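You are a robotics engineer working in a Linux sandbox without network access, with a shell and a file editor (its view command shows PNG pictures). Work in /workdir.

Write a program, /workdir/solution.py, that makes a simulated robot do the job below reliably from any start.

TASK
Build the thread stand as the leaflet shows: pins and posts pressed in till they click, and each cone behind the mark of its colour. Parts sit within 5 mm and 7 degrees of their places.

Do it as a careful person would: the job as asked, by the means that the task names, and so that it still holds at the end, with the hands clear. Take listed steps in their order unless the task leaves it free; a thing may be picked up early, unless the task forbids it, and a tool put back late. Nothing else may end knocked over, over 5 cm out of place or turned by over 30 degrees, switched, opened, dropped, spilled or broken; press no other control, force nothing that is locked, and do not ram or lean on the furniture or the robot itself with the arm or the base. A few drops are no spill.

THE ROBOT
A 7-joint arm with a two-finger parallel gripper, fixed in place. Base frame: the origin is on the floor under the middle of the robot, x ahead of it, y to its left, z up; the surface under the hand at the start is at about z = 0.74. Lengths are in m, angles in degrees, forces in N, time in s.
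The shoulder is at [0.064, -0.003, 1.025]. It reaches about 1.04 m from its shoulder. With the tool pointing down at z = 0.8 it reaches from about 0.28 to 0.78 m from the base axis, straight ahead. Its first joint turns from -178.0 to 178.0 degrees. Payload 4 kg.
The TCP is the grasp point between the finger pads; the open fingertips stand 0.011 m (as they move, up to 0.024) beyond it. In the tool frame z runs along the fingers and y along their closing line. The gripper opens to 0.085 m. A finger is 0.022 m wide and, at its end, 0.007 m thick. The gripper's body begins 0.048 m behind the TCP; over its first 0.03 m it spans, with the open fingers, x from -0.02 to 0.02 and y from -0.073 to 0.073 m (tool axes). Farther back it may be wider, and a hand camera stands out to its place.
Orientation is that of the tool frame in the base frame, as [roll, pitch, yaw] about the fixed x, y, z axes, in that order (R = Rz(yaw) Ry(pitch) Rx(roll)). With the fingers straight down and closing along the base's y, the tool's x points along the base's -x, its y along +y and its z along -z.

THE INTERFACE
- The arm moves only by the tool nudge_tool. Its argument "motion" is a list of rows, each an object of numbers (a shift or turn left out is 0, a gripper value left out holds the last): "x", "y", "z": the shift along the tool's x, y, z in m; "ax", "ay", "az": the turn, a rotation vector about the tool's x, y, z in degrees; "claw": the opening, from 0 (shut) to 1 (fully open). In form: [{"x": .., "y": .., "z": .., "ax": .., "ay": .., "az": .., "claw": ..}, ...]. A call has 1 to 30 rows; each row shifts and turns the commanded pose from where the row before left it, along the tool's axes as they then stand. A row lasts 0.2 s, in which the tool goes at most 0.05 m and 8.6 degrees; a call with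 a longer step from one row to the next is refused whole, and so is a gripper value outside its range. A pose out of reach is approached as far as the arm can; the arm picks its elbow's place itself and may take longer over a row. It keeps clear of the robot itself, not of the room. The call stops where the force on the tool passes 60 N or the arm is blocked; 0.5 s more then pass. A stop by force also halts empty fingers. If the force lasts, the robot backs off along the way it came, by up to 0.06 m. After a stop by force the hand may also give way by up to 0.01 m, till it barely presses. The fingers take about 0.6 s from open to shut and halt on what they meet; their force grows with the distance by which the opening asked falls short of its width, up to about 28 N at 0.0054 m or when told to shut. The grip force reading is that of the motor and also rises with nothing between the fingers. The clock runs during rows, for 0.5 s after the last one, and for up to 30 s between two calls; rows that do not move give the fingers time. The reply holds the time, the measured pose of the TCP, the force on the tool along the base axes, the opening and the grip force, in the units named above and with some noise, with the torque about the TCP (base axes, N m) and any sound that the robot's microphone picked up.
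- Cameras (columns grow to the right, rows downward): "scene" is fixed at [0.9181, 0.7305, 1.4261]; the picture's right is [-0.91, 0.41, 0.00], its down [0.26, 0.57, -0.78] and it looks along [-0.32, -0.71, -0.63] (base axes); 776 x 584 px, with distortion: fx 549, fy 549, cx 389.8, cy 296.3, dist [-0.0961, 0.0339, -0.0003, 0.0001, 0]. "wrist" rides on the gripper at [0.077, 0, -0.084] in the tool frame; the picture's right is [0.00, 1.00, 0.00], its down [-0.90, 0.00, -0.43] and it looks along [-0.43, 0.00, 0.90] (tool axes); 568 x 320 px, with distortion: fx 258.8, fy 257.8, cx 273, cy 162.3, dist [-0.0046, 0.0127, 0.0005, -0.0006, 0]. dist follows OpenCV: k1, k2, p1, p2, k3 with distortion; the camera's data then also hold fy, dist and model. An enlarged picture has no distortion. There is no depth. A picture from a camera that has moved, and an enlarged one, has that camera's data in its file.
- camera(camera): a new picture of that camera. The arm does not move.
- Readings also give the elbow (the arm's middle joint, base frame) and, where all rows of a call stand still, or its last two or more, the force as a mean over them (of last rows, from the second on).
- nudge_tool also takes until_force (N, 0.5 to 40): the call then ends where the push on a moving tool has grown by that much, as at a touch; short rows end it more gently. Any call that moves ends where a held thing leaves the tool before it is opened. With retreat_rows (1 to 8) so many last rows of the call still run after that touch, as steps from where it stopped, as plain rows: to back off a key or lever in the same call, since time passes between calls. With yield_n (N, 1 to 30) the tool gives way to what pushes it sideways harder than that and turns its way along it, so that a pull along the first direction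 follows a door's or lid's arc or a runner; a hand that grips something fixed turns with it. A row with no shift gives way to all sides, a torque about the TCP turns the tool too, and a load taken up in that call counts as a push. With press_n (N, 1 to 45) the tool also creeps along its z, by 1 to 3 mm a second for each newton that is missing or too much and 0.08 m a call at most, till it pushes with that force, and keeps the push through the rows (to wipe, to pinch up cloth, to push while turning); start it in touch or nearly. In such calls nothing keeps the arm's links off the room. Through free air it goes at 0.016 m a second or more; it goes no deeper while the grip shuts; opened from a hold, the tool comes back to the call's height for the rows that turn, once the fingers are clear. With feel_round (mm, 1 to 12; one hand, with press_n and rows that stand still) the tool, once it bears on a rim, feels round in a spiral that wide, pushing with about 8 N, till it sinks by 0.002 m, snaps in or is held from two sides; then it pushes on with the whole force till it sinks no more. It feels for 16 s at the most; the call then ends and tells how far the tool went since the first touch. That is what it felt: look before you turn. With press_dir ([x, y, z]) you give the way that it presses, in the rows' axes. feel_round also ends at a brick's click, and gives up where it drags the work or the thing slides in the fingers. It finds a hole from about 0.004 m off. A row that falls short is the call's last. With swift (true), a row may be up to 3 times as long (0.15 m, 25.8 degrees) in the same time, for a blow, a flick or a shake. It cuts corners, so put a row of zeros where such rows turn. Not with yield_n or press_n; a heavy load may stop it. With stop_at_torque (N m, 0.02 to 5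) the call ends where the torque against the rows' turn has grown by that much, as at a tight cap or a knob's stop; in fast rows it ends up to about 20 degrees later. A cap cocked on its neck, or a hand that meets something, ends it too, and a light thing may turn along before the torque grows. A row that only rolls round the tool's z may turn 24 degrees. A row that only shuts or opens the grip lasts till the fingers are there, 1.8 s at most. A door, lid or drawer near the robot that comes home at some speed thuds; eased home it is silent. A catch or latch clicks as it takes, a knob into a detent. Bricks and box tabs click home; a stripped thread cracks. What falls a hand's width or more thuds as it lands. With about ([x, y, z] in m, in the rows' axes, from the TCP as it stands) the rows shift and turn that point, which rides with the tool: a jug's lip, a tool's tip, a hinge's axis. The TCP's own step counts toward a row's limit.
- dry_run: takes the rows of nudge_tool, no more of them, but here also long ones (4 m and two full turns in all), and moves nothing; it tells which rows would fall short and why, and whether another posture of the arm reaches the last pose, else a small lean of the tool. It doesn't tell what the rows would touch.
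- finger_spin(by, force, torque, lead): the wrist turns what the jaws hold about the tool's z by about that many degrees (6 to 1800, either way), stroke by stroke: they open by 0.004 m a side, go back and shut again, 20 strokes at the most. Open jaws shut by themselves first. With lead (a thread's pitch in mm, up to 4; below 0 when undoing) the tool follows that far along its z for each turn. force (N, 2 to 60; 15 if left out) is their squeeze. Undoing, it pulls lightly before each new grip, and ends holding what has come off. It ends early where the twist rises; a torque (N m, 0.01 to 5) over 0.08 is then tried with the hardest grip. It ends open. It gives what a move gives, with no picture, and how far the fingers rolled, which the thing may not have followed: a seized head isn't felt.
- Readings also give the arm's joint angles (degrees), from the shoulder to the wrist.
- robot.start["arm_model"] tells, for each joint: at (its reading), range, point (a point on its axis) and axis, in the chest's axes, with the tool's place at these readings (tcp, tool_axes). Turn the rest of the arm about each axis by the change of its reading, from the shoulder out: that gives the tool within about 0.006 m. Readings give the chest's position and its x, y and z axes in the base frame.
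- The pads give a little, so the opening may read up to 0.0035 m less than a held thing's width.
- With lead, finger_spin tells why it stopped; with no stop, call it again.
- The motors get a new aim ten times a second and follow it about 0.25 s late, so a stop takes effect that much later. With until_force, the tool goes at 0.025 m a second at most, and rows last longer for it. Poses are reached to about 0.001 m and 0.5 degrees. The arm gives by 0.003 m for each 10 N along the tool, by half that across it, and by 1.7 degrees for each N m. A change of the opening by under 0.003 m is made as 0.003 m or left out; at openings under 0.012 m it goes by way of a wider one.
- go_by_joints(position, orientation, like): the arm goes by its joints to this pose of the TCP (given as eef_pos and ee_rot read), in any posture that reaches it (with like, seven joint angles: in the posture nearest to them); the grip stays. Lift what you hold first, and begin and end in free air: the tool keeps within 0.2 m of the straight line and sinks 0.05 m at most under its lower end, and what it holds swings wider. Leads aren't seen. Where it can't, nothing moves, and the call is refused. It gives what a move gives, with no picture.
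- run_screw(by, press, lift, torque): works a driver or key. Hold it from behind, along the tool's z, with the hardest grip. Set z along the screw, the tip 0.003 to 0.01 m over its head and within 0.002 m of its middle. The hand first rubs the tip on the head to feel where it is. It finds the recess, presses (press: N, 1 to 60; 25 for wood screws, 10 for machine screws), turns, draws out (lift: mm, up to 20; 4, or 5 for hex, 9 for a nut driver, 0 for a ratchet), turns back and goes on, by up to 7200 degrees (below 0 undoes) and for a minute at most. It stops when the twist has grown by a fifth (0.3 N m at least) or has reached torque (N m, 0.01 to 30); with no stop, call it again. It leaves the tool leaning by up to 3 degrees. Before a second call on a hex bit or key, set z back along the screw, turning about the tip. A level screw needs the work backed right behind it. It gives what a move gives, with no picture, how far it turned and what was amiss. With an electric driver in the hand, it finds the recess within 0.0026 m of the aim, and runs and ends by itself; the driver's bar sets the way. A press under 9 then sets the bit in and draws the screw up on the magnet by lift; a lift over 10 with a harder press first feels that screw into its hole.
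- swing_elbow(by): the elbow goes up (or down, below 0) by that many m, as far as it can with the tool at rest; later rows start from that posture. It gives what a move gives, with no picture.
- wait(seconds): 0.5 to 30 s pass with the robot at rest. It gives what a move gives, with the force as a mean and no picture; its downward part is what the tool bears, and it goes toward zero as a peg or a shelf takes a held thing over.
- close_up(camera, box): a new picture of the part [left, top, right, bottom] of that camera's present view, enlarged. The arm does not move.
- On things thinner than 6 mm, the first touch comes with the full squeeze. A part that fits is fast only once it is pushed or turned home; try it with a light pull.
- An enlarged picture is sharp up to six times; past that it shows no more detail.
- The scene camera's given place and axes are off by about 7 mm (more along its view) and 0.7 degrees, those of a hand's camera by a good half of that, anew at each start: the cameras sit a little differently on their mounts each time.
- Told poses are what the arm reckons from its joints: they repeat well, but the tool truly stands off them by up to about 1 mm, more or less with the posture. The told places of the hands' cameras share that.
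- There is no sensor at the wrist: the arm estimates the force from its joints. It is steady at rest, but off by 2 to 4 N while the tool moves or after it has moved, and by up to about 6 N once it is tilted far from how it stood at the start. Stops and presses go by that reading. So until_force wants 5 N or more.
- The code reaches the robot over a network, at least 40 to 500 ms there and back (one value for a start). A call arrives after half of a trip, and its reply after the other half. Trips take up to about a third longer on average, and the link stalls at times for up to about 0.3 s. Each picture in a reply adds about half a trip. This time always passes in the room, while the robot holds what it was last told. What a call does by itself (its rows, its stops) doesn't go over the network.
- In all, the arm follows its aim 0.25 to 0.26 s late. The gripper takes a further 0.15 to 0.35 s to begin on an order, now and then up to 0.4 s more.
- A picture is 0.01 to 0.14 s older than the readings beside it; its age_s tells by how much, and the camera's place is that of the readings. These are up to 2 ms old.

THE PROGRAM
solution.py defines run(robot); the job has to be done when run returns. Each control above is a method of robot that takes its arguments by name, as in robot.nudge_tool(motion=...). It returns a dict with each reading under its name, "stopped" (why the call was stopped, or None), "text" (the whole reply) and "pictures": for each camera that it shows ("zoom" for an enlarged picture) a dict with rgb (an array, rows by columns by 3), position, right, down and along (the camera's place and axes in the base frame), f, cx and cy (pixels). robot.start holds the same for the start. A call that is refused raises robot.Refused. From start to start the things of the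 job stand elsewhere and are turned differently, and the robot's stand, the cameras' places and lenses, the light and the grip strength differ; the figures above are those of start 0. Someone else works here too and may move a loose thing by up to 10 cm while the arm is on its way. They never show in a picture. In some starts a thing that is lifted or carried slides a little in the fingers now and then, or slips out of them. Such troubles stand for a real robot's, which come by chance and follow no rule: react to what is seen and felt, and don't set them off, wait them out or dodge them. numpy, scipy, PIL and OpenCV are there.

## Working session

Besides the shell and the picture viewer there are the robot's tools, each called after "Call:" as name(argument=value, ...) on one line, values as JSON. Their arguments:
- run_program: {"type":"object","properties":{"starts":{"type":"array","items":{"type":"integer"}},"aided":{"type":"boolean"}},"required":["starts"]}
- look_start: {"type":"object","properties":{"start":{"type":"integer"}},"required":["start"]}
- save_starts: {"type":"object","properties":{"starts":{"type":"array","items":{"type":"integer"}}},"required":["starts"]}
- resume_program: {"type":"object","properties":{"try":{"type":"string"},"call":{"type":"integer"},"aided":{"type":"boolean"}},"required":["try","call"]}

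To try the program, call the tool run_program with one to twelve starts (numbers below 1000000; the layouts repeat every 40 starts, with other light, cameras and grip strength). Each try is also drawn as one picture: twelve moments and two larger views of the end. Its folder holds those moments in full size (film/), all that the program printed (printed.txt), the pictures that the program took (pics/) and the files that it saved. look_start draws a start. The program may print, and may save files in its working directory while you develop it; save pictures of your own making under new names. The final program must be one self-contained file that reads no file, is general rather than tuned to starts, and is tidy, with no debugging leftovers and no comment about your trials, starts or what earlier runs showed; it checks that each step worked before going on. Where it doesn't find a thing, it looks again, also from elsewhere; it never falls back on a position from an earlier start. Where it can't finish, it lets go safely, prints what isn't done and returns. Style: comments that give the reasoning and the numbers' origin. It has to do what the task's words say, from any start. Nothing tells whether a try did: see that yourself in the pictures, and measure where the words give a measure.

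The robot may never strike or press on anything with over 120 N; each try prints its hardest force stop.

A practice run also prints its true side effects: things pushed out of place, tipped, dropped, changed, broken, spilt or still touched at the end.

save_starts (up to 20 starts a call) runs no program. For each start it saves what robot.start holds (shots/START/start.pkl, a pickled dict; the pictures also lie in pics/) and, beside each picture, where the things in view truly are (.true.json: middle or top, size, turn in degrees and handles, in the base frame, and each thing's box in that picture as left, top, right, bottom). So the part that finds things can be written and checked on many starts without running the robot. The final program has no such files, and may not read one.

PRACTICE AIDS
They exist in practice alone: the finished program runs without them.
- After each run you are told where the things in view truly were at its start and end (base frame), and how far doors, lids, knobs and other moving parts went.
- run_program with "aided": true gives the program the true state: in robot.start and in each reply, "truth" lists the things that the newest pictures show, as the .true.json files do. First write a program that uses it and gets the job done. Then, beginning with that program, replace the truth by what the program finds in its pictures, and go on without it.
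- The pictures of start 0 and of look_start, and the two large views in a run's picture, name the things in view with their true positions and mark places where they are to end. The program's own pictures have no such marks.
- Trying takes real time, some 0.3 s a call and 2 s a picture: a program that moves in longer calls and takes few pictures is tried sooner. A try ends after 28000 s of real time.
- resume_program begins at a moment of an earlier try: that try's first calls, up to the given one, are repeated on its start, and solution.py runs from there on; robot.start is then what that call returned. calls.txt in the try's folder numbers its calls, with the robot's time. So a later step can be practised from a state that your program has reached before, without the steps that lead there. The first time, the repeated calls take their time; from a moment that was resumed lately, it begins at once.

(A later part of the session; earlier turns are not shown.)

```bash
cd /workdir; sed -n 980,1400p solution.py
```

```text
         **{cone: (DECK + SAUCER.height, PIN_TOP) for cone in CONES.values()}}
GUIDE_REST = BOARD + 0.008      # the guide comes on two blocks

HOVER = 0.06                    # over a grasp: the fingertips are then clear of the part's top
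STATIONS = [(0.55, 0.0), (0.55, 0.28), (0.55, -0.28)]       # their views cover what the arm can reach
FARTHER_STATIONS = [(0.63, 0.18), (0.63, -0.18), (0.48, 0.42), (0.48, -0.42)]
SURVEY_HEIGHT = 1.14
EXAMINE_HEIGHT = 1.06           # the fingertips are then over the posts and the leaflet
SURVEY_BOX = (95, 0, 473, 213)  # the part of the view that the open fingers leave free
WORK_X = 0.69                   # with the base here, the arm reaches over the posts with its wrist upright
ENTERED = 0.004                 # deeper than a rim lets a part go; a rod meets its catch at 6.5 mm
BESIDE = 0.018                  # this far from its hole, a rod has only plain deck around it
SLID = 0.003                    # more than the error of a look at a part that has stayed where it was gripped
# Where to feel for the way in: twice in the middle, then on a grid, as the chamfers catch from 1.8 mm off.
# Its x, which is tried first, runs along the pads: across them, they centre the part.
PECKS = 0.0025 * np.array(sorted([(0, 0, 0)] + [(x, y, 0) for x in range(-5, 6) for y in (-1, 0, 1) if abs(x * y) < 3],
                                 key=lambda peck: np.hypot(peck[0], 2.5 * peck[1])))


def opening(shape, lying=False):
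    """Wide enough for errors and, round a standing rod, for the camera to see it between the fingers."""
    return max(WIDTHS[shape] + 0.014, 0 if lying else 0.04)


def fingertips(place, axes, shape):
    """The corners of both fingertips, from just open to shut on the shape."""
    ys = WIDTHS[shape] / 2 + np.array([0, 0.007, 0.014])
    return place + np.array(list(itertools.product((-0.011, 0.011), [*ys, *-ys], [fingertip(WIDTHS[shape])]))) @ axes.T


def bite(part, place, axes):
    """How much of the part's flank, along its axis and short of its rounded top, lies between the pads."""
    flank = part.point(np.outer(np.arange(0, part.shape.height - 0.002, 0.0005), UP))
    if part.shape is GUIDE:
        flank += part.local(place)[1] * part.axes[:, 1]
    x, _, z = ((flank - place) @ axes).T
    return 0.0005 * np.sum((np.abs(x) < 0.011) & (z < fingertip(WIDTHS[part.shape])))


class Builder:
    def __init__(self, robot):
        self.arm = Arm(robot)
        self.base = self.leaflet = self.marks = self.to_do = None
        self.loose = []         # what stands about on the table
        self.built = []         # (shape, hole) of what is on the stand
        self.held = None        # the part in the hand, in the tool frame
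        self.origin = None      # that part as it stood before
        self.ready = False      # whether it can go on the stand in this grip
        self.views = {}         # for each station, its picture before the building began
        self.failed = []        # tool poses at which a grasp has failed

    # ---- keeping clear

    def seat(self, shape, y):
        """The part as it belongs on the stand; its floor is the top of what is stacked around it."""
        foot = self.base.point([HOLE_ROW, y, SEATS[shape][0] - TABLE])
        around = [SEATS[s][0] + s.height for s, at in self.built if at == y and s not in (shape, GUIDE)]
        floor = max(around + [DECK]) if shape in RODS else 0
        return Thing(shape, foot, self.base.axes, floor)

    def stand(self):
        return [self.seat(*part) for part in self.built]

    def gaps(self, poses, balls, ignore=()):
        """How near the balls, carried through the poses, come to each thing around and to the table."""
        balls = np.vstack([np.c_[place + balls[:, :3] @ axes.T, balls[:, 3]] for place, axes in poses]
                          + [self.arm.forearm_balls(*pose) for pose in poses])
        places, radii = balls[:, :3], balls[:, 3]
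        things = [t for t in self.loose + self.stand() + [self.base, self.leaflet] if t not in (None, *ignore)]
        ground = np.where(radii < 0.0075, TABLE, BOARD)     # only fingers and parts go down beside the boards
        return np.array([(t.distance(places) - radii).min() for t in things] + [(places[:, 2] - radii - ground).min()])

    def travel(self, place, axes, width=None):
        """Up, over and down, as low as is clear. Nothing overhangs here, so rising is always safe."""
        arm = self.arm
        place, start = np.array(place, float), (arm.place, arm.axes)
        balls = np.vstack([hand_balls(arm.width), hand_balls(width or arm.width)])
        if self.held:
            part = self.held.balls()
            balls = np.vstack([balls, part, part - [*(arm.axes[2] * 0.015), 0]])     # it may slide down a little
        half = (yaw_of(axes) - yaw_of(arm.axes)) / 2        # the wrist rolls through the front, never the back
        _, halfway = between((place, turn(half * UP) @ arm.axes), (place, turn(-half * UP) @ axes), [0.5])[0]
        for margin, inwards in itertools.product((0.018, 0.01, 0.003), (0, 0.06, 0.12)):
            for z in np.arange(min(start[0][2], place[2]), 1.25, 0.015):
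                up = arm.within_reach([*start[0][:2], max(z, start[0][2])], start[1], 0.004)
                over = np.r_[place[:2], max(z, place[2])], axes
                middle = (up[0] + over[0]) / 2 - inwards * X, halfway
                way = [up, middle, over] if inwards or abs(half) > 60 else [up, over]
                poses = [p for a, b in zip(way, way[1:])
                         for p in between(a, b, np.linspace(0, 1, steps_for(a, b, 0.015, 5) + 1))]
                if length((up[0] - start[0])[:2]) > 0.003:      # at the end of its reach, it can't rise straight
                    poses += between(start, up, [0.5, 0.75])
                if min(arm.spare_reach(*pose) for pose in poses) < 0.003:
                    break
                if self.gaps(poses, balls).min() > margin:
                    for pose in way + [(place, axes)]:
                        if pose is over or steps_for(arm.aim, pose, 0.002, 1) > 1:
                            arm.move(*pose, width=None if pose is up else width)
                    return
        raise Trouble('there is no clear way')

    def best_pose(self, options, widths, rise, ignore=(), wanted=lambda place, axes: True):
        """Of (place, axes, cost), the best one, counting as costs also what it lacks of 12 mm of room from each
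        thing on its way down by `rise`, and a tenth of what it lacks of 40 mm of reach. None if none will do."""
        balls = np.vstack([hand_balls(w) for w in widths])
        best = None
        for place, axes, cost in sorted(options, key=lambda option: option[2]):
            spare = self.arm.spare_reach(place + (rise + 0.02) * UP, axes)
            cost += 0.1 * max(0.04 - spare, 0)
            if spare < 0.008 or not self.arm.joints_allow(place, axes) or best and cost >= best[2]:
                continue
            way = [(place + z * UP, axes) for z in np.linspace(0, rise, int(rise / 0.015) + 2)]
            gaps = self.gaps(way, balls, ignore)
            cost += np.maximum(0.012 - gaps[:-1], 0).sum()
            if gaps.min() > 0.001 and not (best and cost >= best[2]) and wanted(place, axes):
                best = place, axes, cost
        return best

    # ---- finding things

    def view_from(self, station):
        if abs(self.arm.joints[2]) > 70 and not self.held:      # the elbow has wandered off to one side
            self.arm.unfold()
        self.travel([*station, SURVEY_HEIGHT], hand(0, 25), None if self.held else OPEN)      # looks straight down
        return self.arm.picture(SURVEY_BOX)

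    def hide_parts(self, picture):
        """Marks what the parts on the stand and in the hand hide of the base."""
        return picture.hide_behind(self.stand() + ([self.carried()] if self.held else []))

    def find_base(self):
        for station in STATIONS + FARTHER_STATIONS:
            picture = self.view_from(station)
            if self.base is None:
                self.arm.white = self.arm.white * white_of(picture)
                picture = self.arm.picture(SURVEY_BOX)
            base = find_bar(self.hide_parts(picture), BASE, 'white', TABLE)
            if base is None:
                continue
            turned = Thing(BASE, base.foot, base.axes @ turn(180 * UP))
            if self.base is None and not read_marks(picture, base) and not read_marks(picture, turned):
                continue
            if not read_marks(picture, base) if self.base is None else base.axes[:, 0] @ self.base.axes[:, 0] < 0:
                base = turned
            self.base, _ = fit(base, [picture], on_level(base, 0.002))
            return picture
        raise Trouble('the base was not found')

    def calibrate(self, first):
        """Looks at the base from near and far and from both sides; the side views pass over the posts."""
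        pictures = [first]
        for yaw, tilt, offset in ((0, 25, (-0.05, 0, 0.14)), (0, 10, (-0.08, 0, 0.24)),
                                  (55, 35, (-0.04, -0.04, 0.28)), (-55, 35, (-0.04, 0.04, 0.28))):
            self.travel(self.base.foot + offset, hand(yaw, tilt))
            pictures.append(self.arm.close_up(self.base.point(BASE.sides[:, :3]), 0.01))
        mount = find_mount(pictures, self.base)
        if mount is None:
            raise Trouble('the holes of the base were not seen well enough to calibrate the camera')
        self.arm.mount = mount
        self.base, _ = fit(self.base, pictures, on_level(self.base, 0.006))
        self.marks = read_marks(pictures[1], self.base) or read_marks(first, self.base)

    def check_base(self):
        """Follows the base if it has shifted a little; tells whether it is still about there."""
        base, share = fit(self.base, [self.hide_parts(self.arm.picture())], on_level(self.base, 0.002))
        if share > 0.55:
            self.base = base
        return share > 0.55

    def measure_rod(self, shape, foot, picture):
        """A rod in the socket or hole at `foot`, in which it can lean by 5 degrees."""
        rod = Thing(shape, foot, floor=foot[2] + SOCKET.height)
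        pivot = foot + 0.011 * UP
        return fit(rod, [picture], [rod.swing(X, 2, pivot), rod.swing(Y, 2, pivot)] + on_level(rod, 0.0003))

    def survey(self, station):
        """Renews what is known about the things that stand in view of the station; gives its picture."""
        picture = self.view_from(station)
        self.loose = [t for t in self.loose if t.shape in RODS + (SOCKET,) or t.lean > 3
                      or not picture.shows(np.vstack([t.point(t.shape.spine), t.top]), 25).all()]
        guide = None if self.count(GUIDE) else find_bar(picture, GUIDE, 'teal', GUIDE_REST)
        self.loose += [guide] if guide else []
        for shape in LOOKS:
            others = [t for t in self.loose if t.shape not in RODS] + self.stand() + [self.base]
            found = [t for t in find_standing(picture, shape, others)
                     if self.leaflet.distance(t.top) > 0]       # not a drawing on the leaflet
            if shape is not SOCKET:
                self.loose += found
            else:
                empty = [s for s in self.loose if s.shape is SOCKET and picture.shows(s.top)
                         and not any(r.shape in RODS and length(r.foot - s.foot) < 0.01 for r in self.loose)]
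                for socket in found + empty:
                    if self.count(PIN) < len(PIN_HOLES) or self.count(POST) < len(POST_HOLES):
                        self.examine_socket(socket)
        return picture

    def examine_socket(self, guess):
        """Makes sure that this is a socket, and sees what stands in it."""
        picture = self.arm.close_up([guess.foot, guess.foot + PIN.height * UP], 0.045)
        self.loose = [t for t in self.loose if t is not guess]
        # In glare it is often the socket's shadow that has been spotted, up to 30 mm off.
        socket, share = max((fit(guess, [picture], on_level(guess, s)) for s in (0.004, 0.01)), key=lambda r: r[1])
        if share > 0.4 and all(t.distance(socket.middle) > 0.008 for t in self.loose):
            rod, seen = max((self.measure_rod(shape, socket.foot, picture) for shape in RODS), key=lambda r: r[1])
            share *= in_sight(socket, [picture.hide_behind(self.loose)])
            self.loose += [socket, rod] if seen > 0.55 else [socket] if share > 0.5 else []

    def count(self, shape):
        return sum(t.shape is shape for t in self.loose) + sum(s is shape for s, _ in self.built)

    def look_down(self, spot, offset=(-0.04, 0)):
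        """Takes the camera over a spot, or to one side of it."""
        # Nearer to the robot the wrist would pass over the shoulder, so the hand leans less instead.
        place = np.array([max(spot[0] + offset[0], 0.56), spot[1] + offset[1], EXAMINE_HEIGHT])
        axes = hand(0, np.clip(25 + np.degrees((spot[0] - place[0] - 0.04) / 0.4), 5, 25))
        self.travel(*self.arm.within_reach(place, axes, 0.03), OPEN)

    def examine(self, guesses):
        """Looks at a spot from above and from both sides; gives the pose that fits best there, and its share."""
        spot, pictures = guesses[0].middle, []
        for offset in ((-0.04, 0), (-0.15, 0.17), (-0.15, -0.17)):
            self.look_down(spot, offset)
            picture = self.arm.close_up(np.vstack([g.balls()[:, :3] for g in guesses]), 0.025)
            pictures.append(picture.hide_behind(self.loose + self.stand()))
            if len(pictures) == 1:
                guesses = sorted(((measure_fallen(g, pictures)[1], k, g) for k, g in enumerate(guesses)), reverse=True)
                guesses = [g for share, _, g in guesses[:4] if share > 0.4]
                if not guesses:
                    return None, 0
        return max((measure_fallen(guess, pictures) for guess in guesses), key=lambda result: result[1])

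    def examine_rod(self, rod):
        """The same for a lying rod. Its top is a post's thin end or, as a pin's ends look alike, the handier one."""
        things = self.loose + self.stand()
        for margin in (0.07, 0.025):        # only a part of it may have been spotted
            self.look_down(rod.middle)
            picture = self.arm.close_up(rod.balls()[:, :3], margin).hide_behind(things)
            rod, share = measure_lying_rod(rod, picture, things + [self.base])
            if share < 0.35:
                return None, 0
        if rod.shape is POST:
            return turned_to_tip(rod, picture), share
        return min(rod, rod.flipped, key=lambda r: (self.plan_grasp(r) or [np.inf])[-1]), share

    def sightings(self, shape):
        """What may be a missing part, each with its share; the search begins at the nearest station."""
        known = [t.foot for t in self.loose if t.shape is shape]
        for station in sorted(STATIONS, key=lambda s: length(s - self.arm.place[:2])) + FARTHER_STATIONS:
            picture = self.survey(station)
            fresh = [t for t in self.loose if t.shape is shape and all(length(t.foot - k) > 0.006 for k in known)]
            self.loose = [t for t in self.loose if t not in fresh]
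            for part in fresh:
                yield (part, 1) if shape in RODS else self.examine([part])
            if station in self.views:
                for guesses in find_fallen(picture, self.views[station], shape, self.loose + self.stand()):
                    yield self.examine_rod(guesses[0]) if shape in RODS else self.examine(guesses)

    def look_for(self, shape):
        """If a part of this shape is missing, searches till one shows clearly, else gives the likeliest, or None."""
        if self.count(shape) >= sum(s is shape for s, _ in self.built + self.to_do):
            return None
        best, most = None, 0.45
        for part, share in self.sightings(shape):
            if part is None or any(t.shape is shape and length(t.middle - part.middle) < 0.015
                                   for t in self.loose + self.stand()):
                continue
            share -= 0.05 * sum(part.distance(place) < 0.03 for place, _ in self.failed)    # nothing was there before
            if share > most:
                best, most = part, share
            if most > 0.65:
                break
        self.loose += [best] if best else []
        return best

    def choose(self, shape):
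        """The part to take next: one that has gone astray, as it may lie in the way, else the handiest,
        else one that is first drawn clear, or a neighbour that hems one in."""
        for again in (False, True):
            if again:
                self.loose = [t for t in self.loose if t.shape is not shape]
            stray = self.look_for(shape)
            if stray and self.plan_grasp(stray):
                return stray
            plans = [(self.plan_grasp(t), t) for t in self.loose if t.shape is shape]
            if any(plan for plan, _ in plans):
                return min((p for p in plans if p[0]), key=lambda p: p[0][2])[1]
        freed = shape is SAUCER and plans and self.draw_clear(plans[0][1])
        if freed:
            return freed
        fixed = (SOCKET, GUIDE, *RODS, *(CONES.values() if shape in CONES.values() else ()))      # cones can wait
        for (_, part), other in itertools.product(plans, self.loose):
            if other.shape not in fixed and self.plan_grasp(part, without=other) and self.plan_grasp(other):
                return other
        raise Missing('the hand cannot get at one' if plans else 'none was found')

    def plan_draw(self, saucer):
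        """A way along which a saucer can slide to where it can be taken, and the tool pose to begin it in."""
        others = [t for t in self.loose + self.stand() + [self.base, self.leaflet] if t is not saucer]
        shares, rim, ways = np.linspace(0.2, 1, 5), saucer.balls()[:, :3] + 0.003 * UP, []
        for way in (0.045 * turn(angle * UP) @ X for angle in range(0, 360, 30)):
            if min(t.distance(rim + share * way).min() for t in others for share in shares) > 0.005:
                grasp = self.plan_grasp(saucer.moved(saucer.shift(way, 1)), without=saucer)
                ways += [(grasp[2], way)] if grasp else []
        for _, way in sorted(ways, key=lambda option: option[0]):
            def clear(place, axes):
                return self.gaps([(place + share * way, axes) for share in shares], hand_balls(0), [saucer]).min() > 0

            # The fingers' lowest edge bears ahead of the middle, so that the saucer trails and doesn't spin.
            spot = saucer.middle + SAUCER.height / 2 * UP + 0.015 * unit(way)
            options = [(spot - hand(yaw, tilt) @ [-0.011, 0, fingertip(0)], hand(yaw, tilt), 0.0001 * tilt)
                       for yaw in range(-135, 136, 15) for tilt in (15, 30, 45)]
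            best = self.best_pose(options, [0], HOVER, [saucer], clear)
            if best:
                return way, *best[:2]
        return None

    def draw_clear(self, saucer):
        """Slides a hemmed-in saucer into the open with the shut fingers on its top; gives it there, or None."""
        arm, plan = self.arm, self.plan_draw(saucer)
        if plan is None:
            return None
        way, place, axes = plan
        arm.grip(0)
        self.travel(place + 0.03 * UP, axes)
        arm.move(place - 0.01 * UP, step=0.007, touch=5)
        arm.move(arm.place + way - 0.001 * UP, step=0.007, loaded=True)     # that millimetre adds 3 N
        arm.move(arm.place + HOVER * UP, step=0.02, loaded=True)
        saucer.foot = saucer.foot + way
        return saucer

    # ---- the base

    def draw_base_near(self):
        """Hooks the open fingers over the base's far side and slides it to where the arm can build on it."""
        arm = self.arm

        def hook(x, y, height):
            # As upright as the arm reaches, since leaning fingers climb onto the base.
            tilt = max(np.degrees(np.arcsin((x - arm.shoulder[0] - arm.arm_length + 0.035) / arm.hand_length)), -2)
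            axes = hand(0, tilt)
            return np.array([x, y, TABLE + height + 0.011 * (abs(axes[2, 0]) - axes[2, 2])]), axes

        for _ in range(3):
            self.travel(self.base.foot + [-0.05, 0, 0.16], hand(0, 25), OPEN)
            if not self.check_base():
                self.find_base()
            x, y, _ = self.base.foot
            if x < WORK_X + 0.012:
                return
            side = BASE.size[0] / 2
            self.travel(*hook(x + side + 0.02, y, 0.045), OPEN)
            if not arm.move(*hook(x + side + 0.02, y, 0.003), step=0.015, touch=8):
                for goal in np.linspace(x + side + 0.008, WORK_X + side, 4):
                    arm.move(*hook(goal, y, 0.003 if goal > x + side else 0.0), step=0.008, loaded=True)
                arm.move(arm.place + 0.008 * X, step=0.01, loaded=True)
                self.base.foot[0] = arm.place[0] - side - 0.019
            arm.move(arm.place + 0.05 * UP, loaded=True)
        raise Trouble('the base did not come within reach')

    # ---- taking a part

    def grasps(self, part):
        """Tool poses that hold the part, each with how unhandy it is."""
        shape, axis = part.shape, part.axes[:, 2]
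        height, depth, handy = GRIPS[shape]
        tilts, frames = handy + OTHER_TILTS, [part.axes @ turn(a * UP) for a in range(0, 360, 15)]
        points = [height * UP]
        if shape is GUIDE:
            tilts, frames = handy + (0, 35), [part.axes @ turn(a * UP) for a in (90, -90)]
            points = [[0, y, height] for y in (0, 0.025, -0.025, 0.05, -0.05)]
        elif part.lean > 45:
            tilts, depth, points = OTHER_TILTS, 0.014, [h * UP for h in FALLEN_GRIPS[shape]]
        if part.lying:
            frames = [np.c_[np.cross(side, axis), side, axis] for side in np.outer((1, -1), unit(np.cross(UP, axis)))]
        support = BOARD if part.lowest > BOARD - 0.005 else TABLE
        points = part.point(points)
        for (rank, tilt), (k, point), frame in itertools.product(enumerate(tilts), enumerate(points), frames):
            axes = frame @ hand(0, tilt)
            if axes[2, 2] > -np.cos(np.radians(MOST_LEAN)):
                continue
            if -MOST_LEAN < tilt < -45 and part.local(point)[2] < 0.04:     # stood up, the camera would meet the table
                continue
            place = point - (fingertip(WIDTHS[shape]) - depth) * axes[:, 2]
            tips = fingertips(place, axes, shape)
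            ground = np.where(self.base.distance(tips * [1, 1, 0] + (DECK - 0.005) * UP) < 0.002, DECK, support)
            lift = max((ground + 0.0012 - tips[:, 2]).max(), 0)     # fingertips that touch a board would drag it
            place = place + lift * UP
            if bite(part, place, axes) < LEAST_BITE:
                continue
            # Rods go in at any tilt that stands them up with the foot in view; the other parts only at their own.
            fitting = tilt >= 0 or part.local(point)[2] < 0.12 if shape in RODS + (GUIDE,) else tilt in handy
            regrasps = 2 if abs(tilt) > MOST_LEAN else int(not fitting)
            failures = sum(length(place - p) < 0.012 and length(turn_vector(axes.T @ a)) < 20 for p, a in self.failed)
            yield place, axes, (REGRASP * regrasps + 0.003 * rank + 0.002 * k + 0.01 * failures + lift
                                + 0.00003 * abs(wrapped(yaw_of(axes) - bearing(place))))

    def plan_grasp(self, part, without=None):
        widths = opening(part.shape, part.lying), WIDTHS[part.shape]
        return self.best_pose(self.grasps(part), widths, HOVER, ignore=(part, without))

    def measure_loose(self, part):
        """The part as a close look shows it; None if it isn't there."""
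        if part.shape in RODS and not part.lying:
            picture = self.arm.close_up([part.foot + SOCKET.height * UP, part.top], 0.014)
            socket = Thing(SOCKET, part.foot)
            socket, share = fit(socket, [picture], on_level(socket, 0.002))
            seen, share = self.measure_rod(part.shape, (socket if share > 0.45 else part).foot, picture)
            return seen if share > 0.55 else None
        picture = self.arm.close_up(part.balls()[:, :3], 0.015)
        height = part.shift(UP, 0.0003 if part.shape in RODS else 0.003)        # a rod's width doesn't tell it
        freedoms = on_level(part, 0.004) + [height, part.swing(X, 0.3), part.swing(Y, 0.3)]
        seen, share = fit(part, [picture], freedoms, swept=3 if part.lying else 2)
        return seen if share > (0.4 if part.lying else 0.6) else None       # what lies is in the hand's shadow

    def approach(self, part):
        """Hovers over the part till two close looks agree on it; gives it as seen and the grasp for it."""
        grasp = self.plan_grasp(part)
        for look in range(5):
            if grasp is None:
                raise Trouble('the hand cannot get at it')
            place, axes, _ = grasp
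```

```bash
cd /workdir; sed -n 1400,1780p solution.py
```

```text
            place, axes, _ = grasp
            self.travel(place + HOVER * UP, axes, opening(part.shape, part.lying))
            if part.lying and not look:     # the leaning hand draws the upper arm down towards the leaflet
                self.arm.raise_elbow()
            seen = self.measure_loose(part)
            self.loose.remove(part)
            if seen is None:
                self.failed.append((place, axes))
                raise Trouble('it is no longer where it was')
            self.loose.append(seen)
            shift, part = length(seen.middle - part.middle), seen
            grasp = min(self.grasps(part), default=None,
                        key=lambda g: length(g[0] - place) + 0.002 * length(turn_vector(g[1].T @ axes)))
            if shift > 0.004 or grasp is None or length(grasp[0] - place) > 0.008:
                grasp = self.plan_grasp(part)       # it may now be near something else
            elif look:
                return part, grasp
        raise Trouble('it keeps moving')

    def take(self, part):
        """Takes the part up and notes how it sits in the hand."""
        arm, shape = self.arm, part.shape
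        part, (place, axes, cost) = self.approach(part)
        self.loose.remove(part)
        self.failed.append((place, axes))
        fallen = part.lean > 6
        # What is under a fallen part isn't known, so there the fingertips go down till they feel it.
        # A rod is so thin that they have to stay all but in touch.
        deeper, clear = (0.012, 0.0004) if shape in RODS else (0.005, 0.001)
        if arm.move(place - deeper * fallen * UP, axes, step=0.007, touch=7):
            if arm.place[2] > place[2] + (0.009 if fallen else 0.004) or bite(part, arm.place, axes) < LEAST_BITE:
                raise Trouble('the fingers met something on the way down')
            arm.move(arm.place + (clear + fingertip(WIDTHS[shape]) - fingertip(arm.width)) * UP, loaded=True)
        arm.grip(0)
        if abs(arm.width - WIDTHS[shape]) > (0.006 if shape in CONES.values() else 0.0035):     # cones taper
            raise Trouble('the fingers did not close on it')
        self.failed.pop()
        arm.holding, self.origin, self.ready = arm.width, part, cost < REGRASP
        # The pads centre the part between them and square it to themselves.
        middle, axes = arm.axes.T @ (part.middle - arm.place), arm.axes.T @ part.axes
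        square = (Rotation.align_vectors(axes[:, [2]].T * [1, 0, 1], axes[:, [2]].T)[0]).as_matrix()
        self.held = centred(shape, middle * [1, 0, 1], square @ axes)
        arm.move(arm.place + 0.035 * (UP if fallen else part.axes[:, 2]), step=0.01, loaded=True)
        if fallen:
            self.measure_held()

    def put_down(self):
        """Sets the held part on the table beside the base, to be taken later or in a better grip: upright
        if this grip allows that, else on its side. Gives it as it is left."""
        arm, held = self.arm, self.held
        upright_tilt = np.degrees(np.arctan2(held.axes[0, 2], -held.axes[2, 2]))
        standing = abs(upright_tilt) < MOST_LEAN + 2 and held.shape not in RODS
        tilt = upright_tilt if standing else min(wrapped(upright_tilt + np.array([90, -90])), key=abs)

        def rested(part):
            return part.moved(part.shift(UP, TABLE - part.lowest))

        def handy(place, axes):
            part = rested(Thing(held.shape, place + axes @ held.foot, axes @ held.axes))
            clear = all((t.distance(part.balls()[:, :3]) > 0.015).all()
                        for t in self.loose + self.stand() + [self.base, self.leaflet])
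            grasp = clear and self.plan_grasp(part)
            return grasp and grasp[2] < REGRASP * (1 if standing or held.shape in RODS else 2)

        options = []
        for x, y, yaw in itertools.product((-0.09, -0.11, 0.09), (0, 0.05, -0.05, 0.1, -0.1), range(-135, 136, 15)):
            axes = hand(yaw, tilt)
            part = Thing(held.shape, axes @ held.foot, axes @ held.axes)
            lowest = min(part.lowest, fingertips(0 * UP, axes, held.shape)[:, 2].min())
            place = self.base.point([x, y, -lowest]) - part.middle * [1, 1, 0]
            # What lies is taken again from the other side, so the hand then turns least if it lies crosswise.
            options.append((place + 0.003 * UP, axes, 0.02 * abs(y) + 0.00002 * abs(abs(yaw) - 90 * (not standing))))
        best = self.best_pose(options, (opening(held.shape, not standing), WIDTHS[held.shape]), HOVER, wanted=handy)
        if best is None:
            raise Trouble('there is no room to put it down')
        place, axes, _ = best
        self.travel(place + 0.04 * UP, axes)
        self.measure_held()
        if standing:
            place, axes = self.pose_for(place + axes @ self.held.foot, axes)
        arm.move(place - 0.02 * UP, axes, step=0.007, touch=5)
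        part = rested(self.carried())
        self.let_go()
        self.loose.append(part)
        arm.unfold()
        return part

    def fetch(self, shape):
        """Gets a part of this shape into a grip in which it can go on the stand."""
        for _ in range(6):
            if self.held and self.held.shape is shape and self.ready:
                return
            part = self.held and self.put_down()
            self.take(part if part and part.shape is shape else self.choose(shape))
        raise Trouble('it could not be turned the right way up')

    def carried(self):
        arm = self.arm
        return Thing(self.held.shape, arm.place + arm.axes @ self.held.foot, arm.axes @ self.held.axes)

    def note_held(self, part):
        arm = self.arm
        self.held = Thing(part.shape, arm.axes.T @ (part.foot - arm.place), arm.axes.T @ part.axes)

    def measure_held(self):
        """Sees how the part sits in the fingers now; gives by how much its height has changed."""
        arm, part = self.arm, self.carried()
        seen, share = measure_in_hand(part, arm.close_up(part.balls()[:, :3], 0.012), arm.place, arm.axes[:, 1])
        if share > 0.45:
            self.note_held(seen)
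        return abs(self.carried().foot[2] - part.foot[2])

    # ---- putting it on the stand

    def pose_for(self, foot, axes, heading=None):
        """The tool pose nearest to `axes` that has the held part upright on `foot`, and its y along `heading`."""
        axes = upright(axes @ self.held.axes[:, 2]) @ axes
        if heading is not None:
            axes = turn(((bearing(heading) - bearing(axes @ self.held.axes[:, 1]) + 90) % 180 - 90) * UP) @ axes
        return foot - axes @ self.held.foot, axes

    def plan_release(self, y):
        """The tool's axes in which the hand has most room to lower the part on its seat and to open."""
        shape = self.held.shape
        foot, axes = self.seat(shape, y).foot, self.arm.axes
        heading = self.base.axes[:, 1] if shape is GUIDE else None
        level = upright(axes @ self.held.axes[:, 2]) @ axes
        level = turn(-bearing(level[:, 0]) * UP) @ level
        yaws = (-90, 90) if shape is GUIDE else range(-130, 131, 10)
        options = [(*self.pose_for(foot, turn(yaw * UP) @ level, heading), 0.00006 * abs(yaw) + 1e-6 * yaw)
                   for yaw in yaws]
        rise = SEATS[shape][1] - SEATS[shape][0] + 0.02
        best = self.best_pose(options, (opening(shape), WIDTHS[shape]), rise)
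        if best is None:
            raise Trouble('the hand has no room at its place')
        return best[1]

    def sight(self, y, axes, aside):
        """Holds the part beside and over what it goes in or on, and measures the middle of that."""
        arm, shape = self.arm, self.held.shape
        for again in (False, True):
            middle = self.base.point([HOLE_ROW, y, SEATS[shape][1] - TABLE])
            self.travel(*self.pose_for(middle + aside + 0.035 * UP, axes))
            base_seen = shape is not GUIDE and self.check_base()        # the guide hides the base
            if shape in RODS:
                nominal = self.base.point([HOLE_ROW, y, BASE.height])
                seen = find_hole(arm.close_up(nominal, 0.014), self.base, y)
            else:
                # A cone is wide inside, so it is the holder that centres it. Rods lean even when clicked in.
                target = self.seat({SAUCER: PIN, HOLDER: PIN, GUIDE: POST}.get(shape, HOLDER), y)
                leans = [target.swing(X, 0.8), target.swing(Y, 0.8)] if target.shape in RODS else []
                nominal = target.top
                target, share = fit(target, [arm.close_up(nominal, 0.014)], leans + on_level(target, 0.0007))
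                seen = target.top if share > 0.5 else None
            if seen is not None or base_seen or again:
                return np.r_[(nominal if seen is None else seen)[:2], middle[2]]
            self.find_base()

    def line_up(self, y):
        """Measures the held part and its seat; gives the place where they will meet, the tool's axes and a heading."""
        shape, axes = self.held.shape, self.plan_release(y)
        outward, heading = unit(axes[:, 0] * [1, 1, 0]), None
        if shape is GUIDE:
            aside = -0.04 * outward - 0.035 * unit(self.base.foot * [1, 1, 0])
            ends = [self.sight(at, axes, aside) for at in POST_HOLES]
            middle, heading = np.mean(ends, 0), ends[0] - ends[1]
        else:
            middle = self.sight(y, axes, -(shape.r.max() + 0.014) * outward)
        slid = self.measure_held() > SLID
        if shape in RODS and (slid or self.origin.lying):
            self.gauge(y)
        return middle, axes, heading

    def insert(self, y):
        """Lowers the held part on its seat by touch; if it lands on a rim, it feels round for the way in."""
        arm, shape = self.arm, self.held.shape
        middle, axes, heading = self.line_up(y)
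        arm.move(*self.pose_for(middle + 0.03 * UP, axes, heading))
        for peck in PECKS @ turn(-yaw_of(axes) * UP):
            meeting, axes = self.pose_for(middle + peck, axes, heading)
            arm.settle(meeting + 0.006 * UP, axes)
            if self.press_in(y) if shape in RODS else self.thread_on(y, middle):
                return
        raise Trouble('it does not find its way in')

    def thread_on(self, y, middle):
        """Lowers the part down the rod whose top is at `middle`; tells whether it went on, else lifts it clear."""
        arm, shape = self.arm, self.held.shape
        way = (self.seat(shape, y).foot - middle) * (1 if shape in (SAUCER, HOLDER) else UP)    # along a leaning pin
        goal, enough = arm.aim[0] + way - 0.014 * UP, -way[2] - 0.007

        def sunk():
            return middle[2] - self.carried().foot[2]

        for _ in range(2):      # the force estimate drifts, so a stop on the way down gets a second go
            arm.move(goal, step=0.007, touch=6)
            if sunk() < enough:
                self.measure_held()         # it may have slid since the last look
            if sunk() >= enough:
                return True
            if sunk() < ENTERED:
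                arm.move(arm.place + (max(sunk(), 0) + 0.006) * UP, step=0.007, loaded=True)
                return False
        raise Trouble('it sticks on the way down')

    def press_in(self, y):
        """Lowers the rod till it touches and presses it home; tells whether it went in, else lifts it clear."""
        arm = self.arm
        arm.move(arm.aim[0] - 0.03 * UP, step=0.007, touch=6)
        sunk = DECK - self.carried().foot[2]
        if not arm.clicked and sunk < ENTERED:      # pressed on the deck, it would tip in the grip
            arm.move(arm.place + 0.016 * UP, step=0.007, loaded=True)
            arm.move(arm.aim[0] - BESIDE * self.base.axes[:, 0])    # over the hole, its rim looks like the rod's foot
            if self.measure_held() > SLID or abs(sunk) > 0.002:
                self.gauge(y)
            return False
        start = arm.place
        # Steps of about 3 N. Past the hole's bottom, the hand only slides down the rod.
        while (arm.force[2] < (5 if arm.clicked else 45)
               and self.carried().foot[2] > ROD_FOOT - 0.004 and arm.aim[0][2] > start[2] - 0.05):
            drift = (arm.place - start) * [1, 1, 0]         # the arm gives sideways under the load
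            arm.move(arm.aim[0] - 0.8 * drift - 0.0025 * UP, step=0.005, loaded=True)
        arm.move([*start[:2], arm.place[2] - 0.001], step=0.01, loaded=True)
        if not arm.clicked:
            self.gauge(y)
            if self.origin.lying:       # only its foot catches, and it may have been picked up the wrong way round
                self.held = self.held.flipped
            raise Trouble('it does not click')
        return True

    def gauge(self, y):
        """Touches the deck beside the hole with the rod. A look shows only the direction in which its foot is;
        the touch tells how far off."""
        arm = self.arm
        place, axes = self.pose_for(self.base.point([HOLE_ROW - BESIDE, y, BASE.height]), arm.axes)
        arm.move([*arm.place[:2], max(arm.place[2], place[2] + 0.025)], step=0.01, loaded=True)
        arm.move(place + 0.025 * UP, axes, step=0.01)
        for _ in range(2):      # the force estimate drifts, so the first stop may be a false one
            if not arm.move(place - 0.04 * UP, step=0.007, touch=5):        # a look can misjudge it by 28 mm
                raise Trouble('its foot does not meet the deck')
        drop, eye = arm.place[2] - DECK, arm.lens_on_tool[0]
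        if not end_on(self.held, eye):
            picture = arm.close_up([*self.carried().foot[:2], DECK], 0.016)
            self.note_held(measure_on_deck(self.carried(), picture))
        arm.move(arm.place + 0.03 * UP, step=0.01, loaded=True)
        if end_on(self.held, eye):
            self.measure_held()
            way = unit(self.held.foot - eye)
            self.held.foot = self.held.foot - way * (drop + arm.axes[2] @ self.held.foot) / (arm.axes[2] @ way)

    def let_go(self):
        """Comes to rest, opens and rises straight up till the fingers are clear of the part and of its pin."""
        arm, part = self.arm, self.carried()
        arm.move(arm.aim[0], loaded=True)
        self.held = None
        arm.grip(opening(part.shape, part.lying))
        arm.move([*arm.place[:2], max(part.top[2], SEATS[part.shape][1]) + 0.04], step=0.02, loaded=True)

    def is_seated(self, shape, y):
        """Looks whether the part is on its seat, to within 6 mm."""
        part = self.seat(shape, y)
        above = np.r_[part.foot[:2], max(part.top[2], SEATS[shape][1]) + (0.09 if shape is GUIDE else 0.05)]
        self.travel(above - 0.01 * X, hand(0, 25), opening(shape))
        picture = self.arm.close_up(part.balls()[:, :3], 0.01)
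        if shape in RODS and is_black(picture, np.r_[part.foot[:2], DECK]):     # the hole is empty
            return False
        sway = [part.swing(X, 1.2), part.swing(Y, 1.2)] if shape in RODS else on_level(part, 0.001)
        freedoms = [part.shift(UP, 0.004)] + sway + (on_level(part, 0.0004) if shape in RODS else [])
        seen, share = fit(part, [picture], freedoms, swept=3)
        return share > 0.5 and length(seen.foot - part.foot) < 0.006 and seen.lean < 7

    def take_stock(self, shape, y):
        """After a mishap: tells whether the part has ended on its seat."""
        arm = self.arm
        if length((arm.place - self.seat(shape, y).foot)[:2]) < 0.06 and self.is_seated(shape, y):
            if shape not in RODS or arm.clicked:
                return True
            self.loose.append(self.seat(shape, y))      # not clicked in, so it is taken up again
        return False

    def install(self, shape, y):
        """Puts one part on the stand, starting afresh from whatever a mishap has left; tells whether it is on."""
        arm = self.arm
        arm.clicked = False
        for attempt in range(8):
            try:
                if attempt and self.held is None and self.take_stock(shape, y):
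                    return True
                self.fetch(shape)
                self.insert(y)
                self.let_go()
                if self.is_seated(shape, y):
                    return True
                raise Trouble('it is not on its seat')
            except Trouble as trouble:
                print(f'{shape.name}: {trouble}')
                if isinstance(trouble, Missing):
                    return False
                self.back_off(shape)
                if self.held and self.origin.lying:     # the fingertips hold it poorly, so it is taken afresh
                    self.ready = False
                if isinstance(trouble, Stuck):
                    arm.unfold()
        raise Trouble(f'the {shape.name} could not be put in place')

    def back_off(self, shape):
        """Rises out of whatever the hand was at; empty fingers open first."""
        arm = self.arm
        try:
            if not arm.holding:
                self.held = None
                arm.grip(max(opening(shape), arm.width))
            if arm.spare_reach(arm.place + 0.04 * UP, arm.axes) > 0.015:
                arm.move(arm.place + 0.04 * UP, step=0.02, loaded=True)
        except Trouble:
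            self.held = None

    def give_up(self):
        """Puts a held part back where it came from and takes the hand clear."""
        arm = self.arm
        if self.held:
            axes = self.origin.axes @ self.held.axes.T
            place = self.origin.foot - axes @ self.held.foot
            self.travel(place + 0.05 * UP, axes)
            arm.settle(place + 0.03 * UP, axes)
            arm.move(place - 0.03 * UP, step=0.007, touch=6)
            self.let_go()
        arm.move([*arm.place[:2], SURVEY_HEIGHT], loaded=True)

    def steps(self):
        """The leaflet's steps in their order. The far post goes first, so that none is carried over another."""
        return ([(shape, y) for shape in (PIN, SAUCER, HOLDER) for y in PIN_HOLES]
                + [(CONES[self.marks[y]], y) for y in PIN_HOLES[::-1]]
                + [(POST, y) for y in POST_HOLES] + [(GUIDE, 0.0)])

    def prepare(self):
        """Finds the base and the parts, and brings the base within reach."""
        self.arm.unfold()
        first = self.find_base()
        self.leaflet = find_leaflet(self.arm.picture(), self.base)
        self.calibrate(first)
        for station in STATIONS[::-1][:2]:
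            self.survey(station)
        self.draw_base_near()
        self.views = {station: self.view_from(station) for station in (STATIONS[2], *STATIONS[:2])}
        self.to_do = self.steps()
        for shape, _ in self.to_do:     # the hand might run into a part that has been overlooked
            self.look_for(shape)

    def build(self):
        while self.to_do:
            # The cones may go on in any order, so one that is hemmed in waits till the others are out of the way.
            cones = [step for step in self.to_do if step[0] in CONES.values()]
            done = next((step for step in (cones if self.to_do[0] in cones else self.to_do[:1])
                         if self.install(*step)), None)
            if done is None:
                raise Trouble(f'the {self.to_do[0][0].name} is not to be had')
            self.to_do.remove(done)
            self.built.append(done)
        self.travel([*STATIONS[0], SURVEY_HEIGHT], hand(0, 25))


def run(robot):
    builder = Builder(robot)
    try:
        builder.prepare()
        builder.build()
        print('The thread stand is built.')
    except Trouble as trouble:
        left = 'everything' if builder.to_do is None else ', '.join(shape.name for shape, _ in builder.to_do)
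        print(f'Stopped, because {trouble}. Not in place: {left or "nothing"}.')
        try:
            builder.give_up()
        except Trouble as trouble:
            print(f'The hand stays where it is, because {trouble}.')
```

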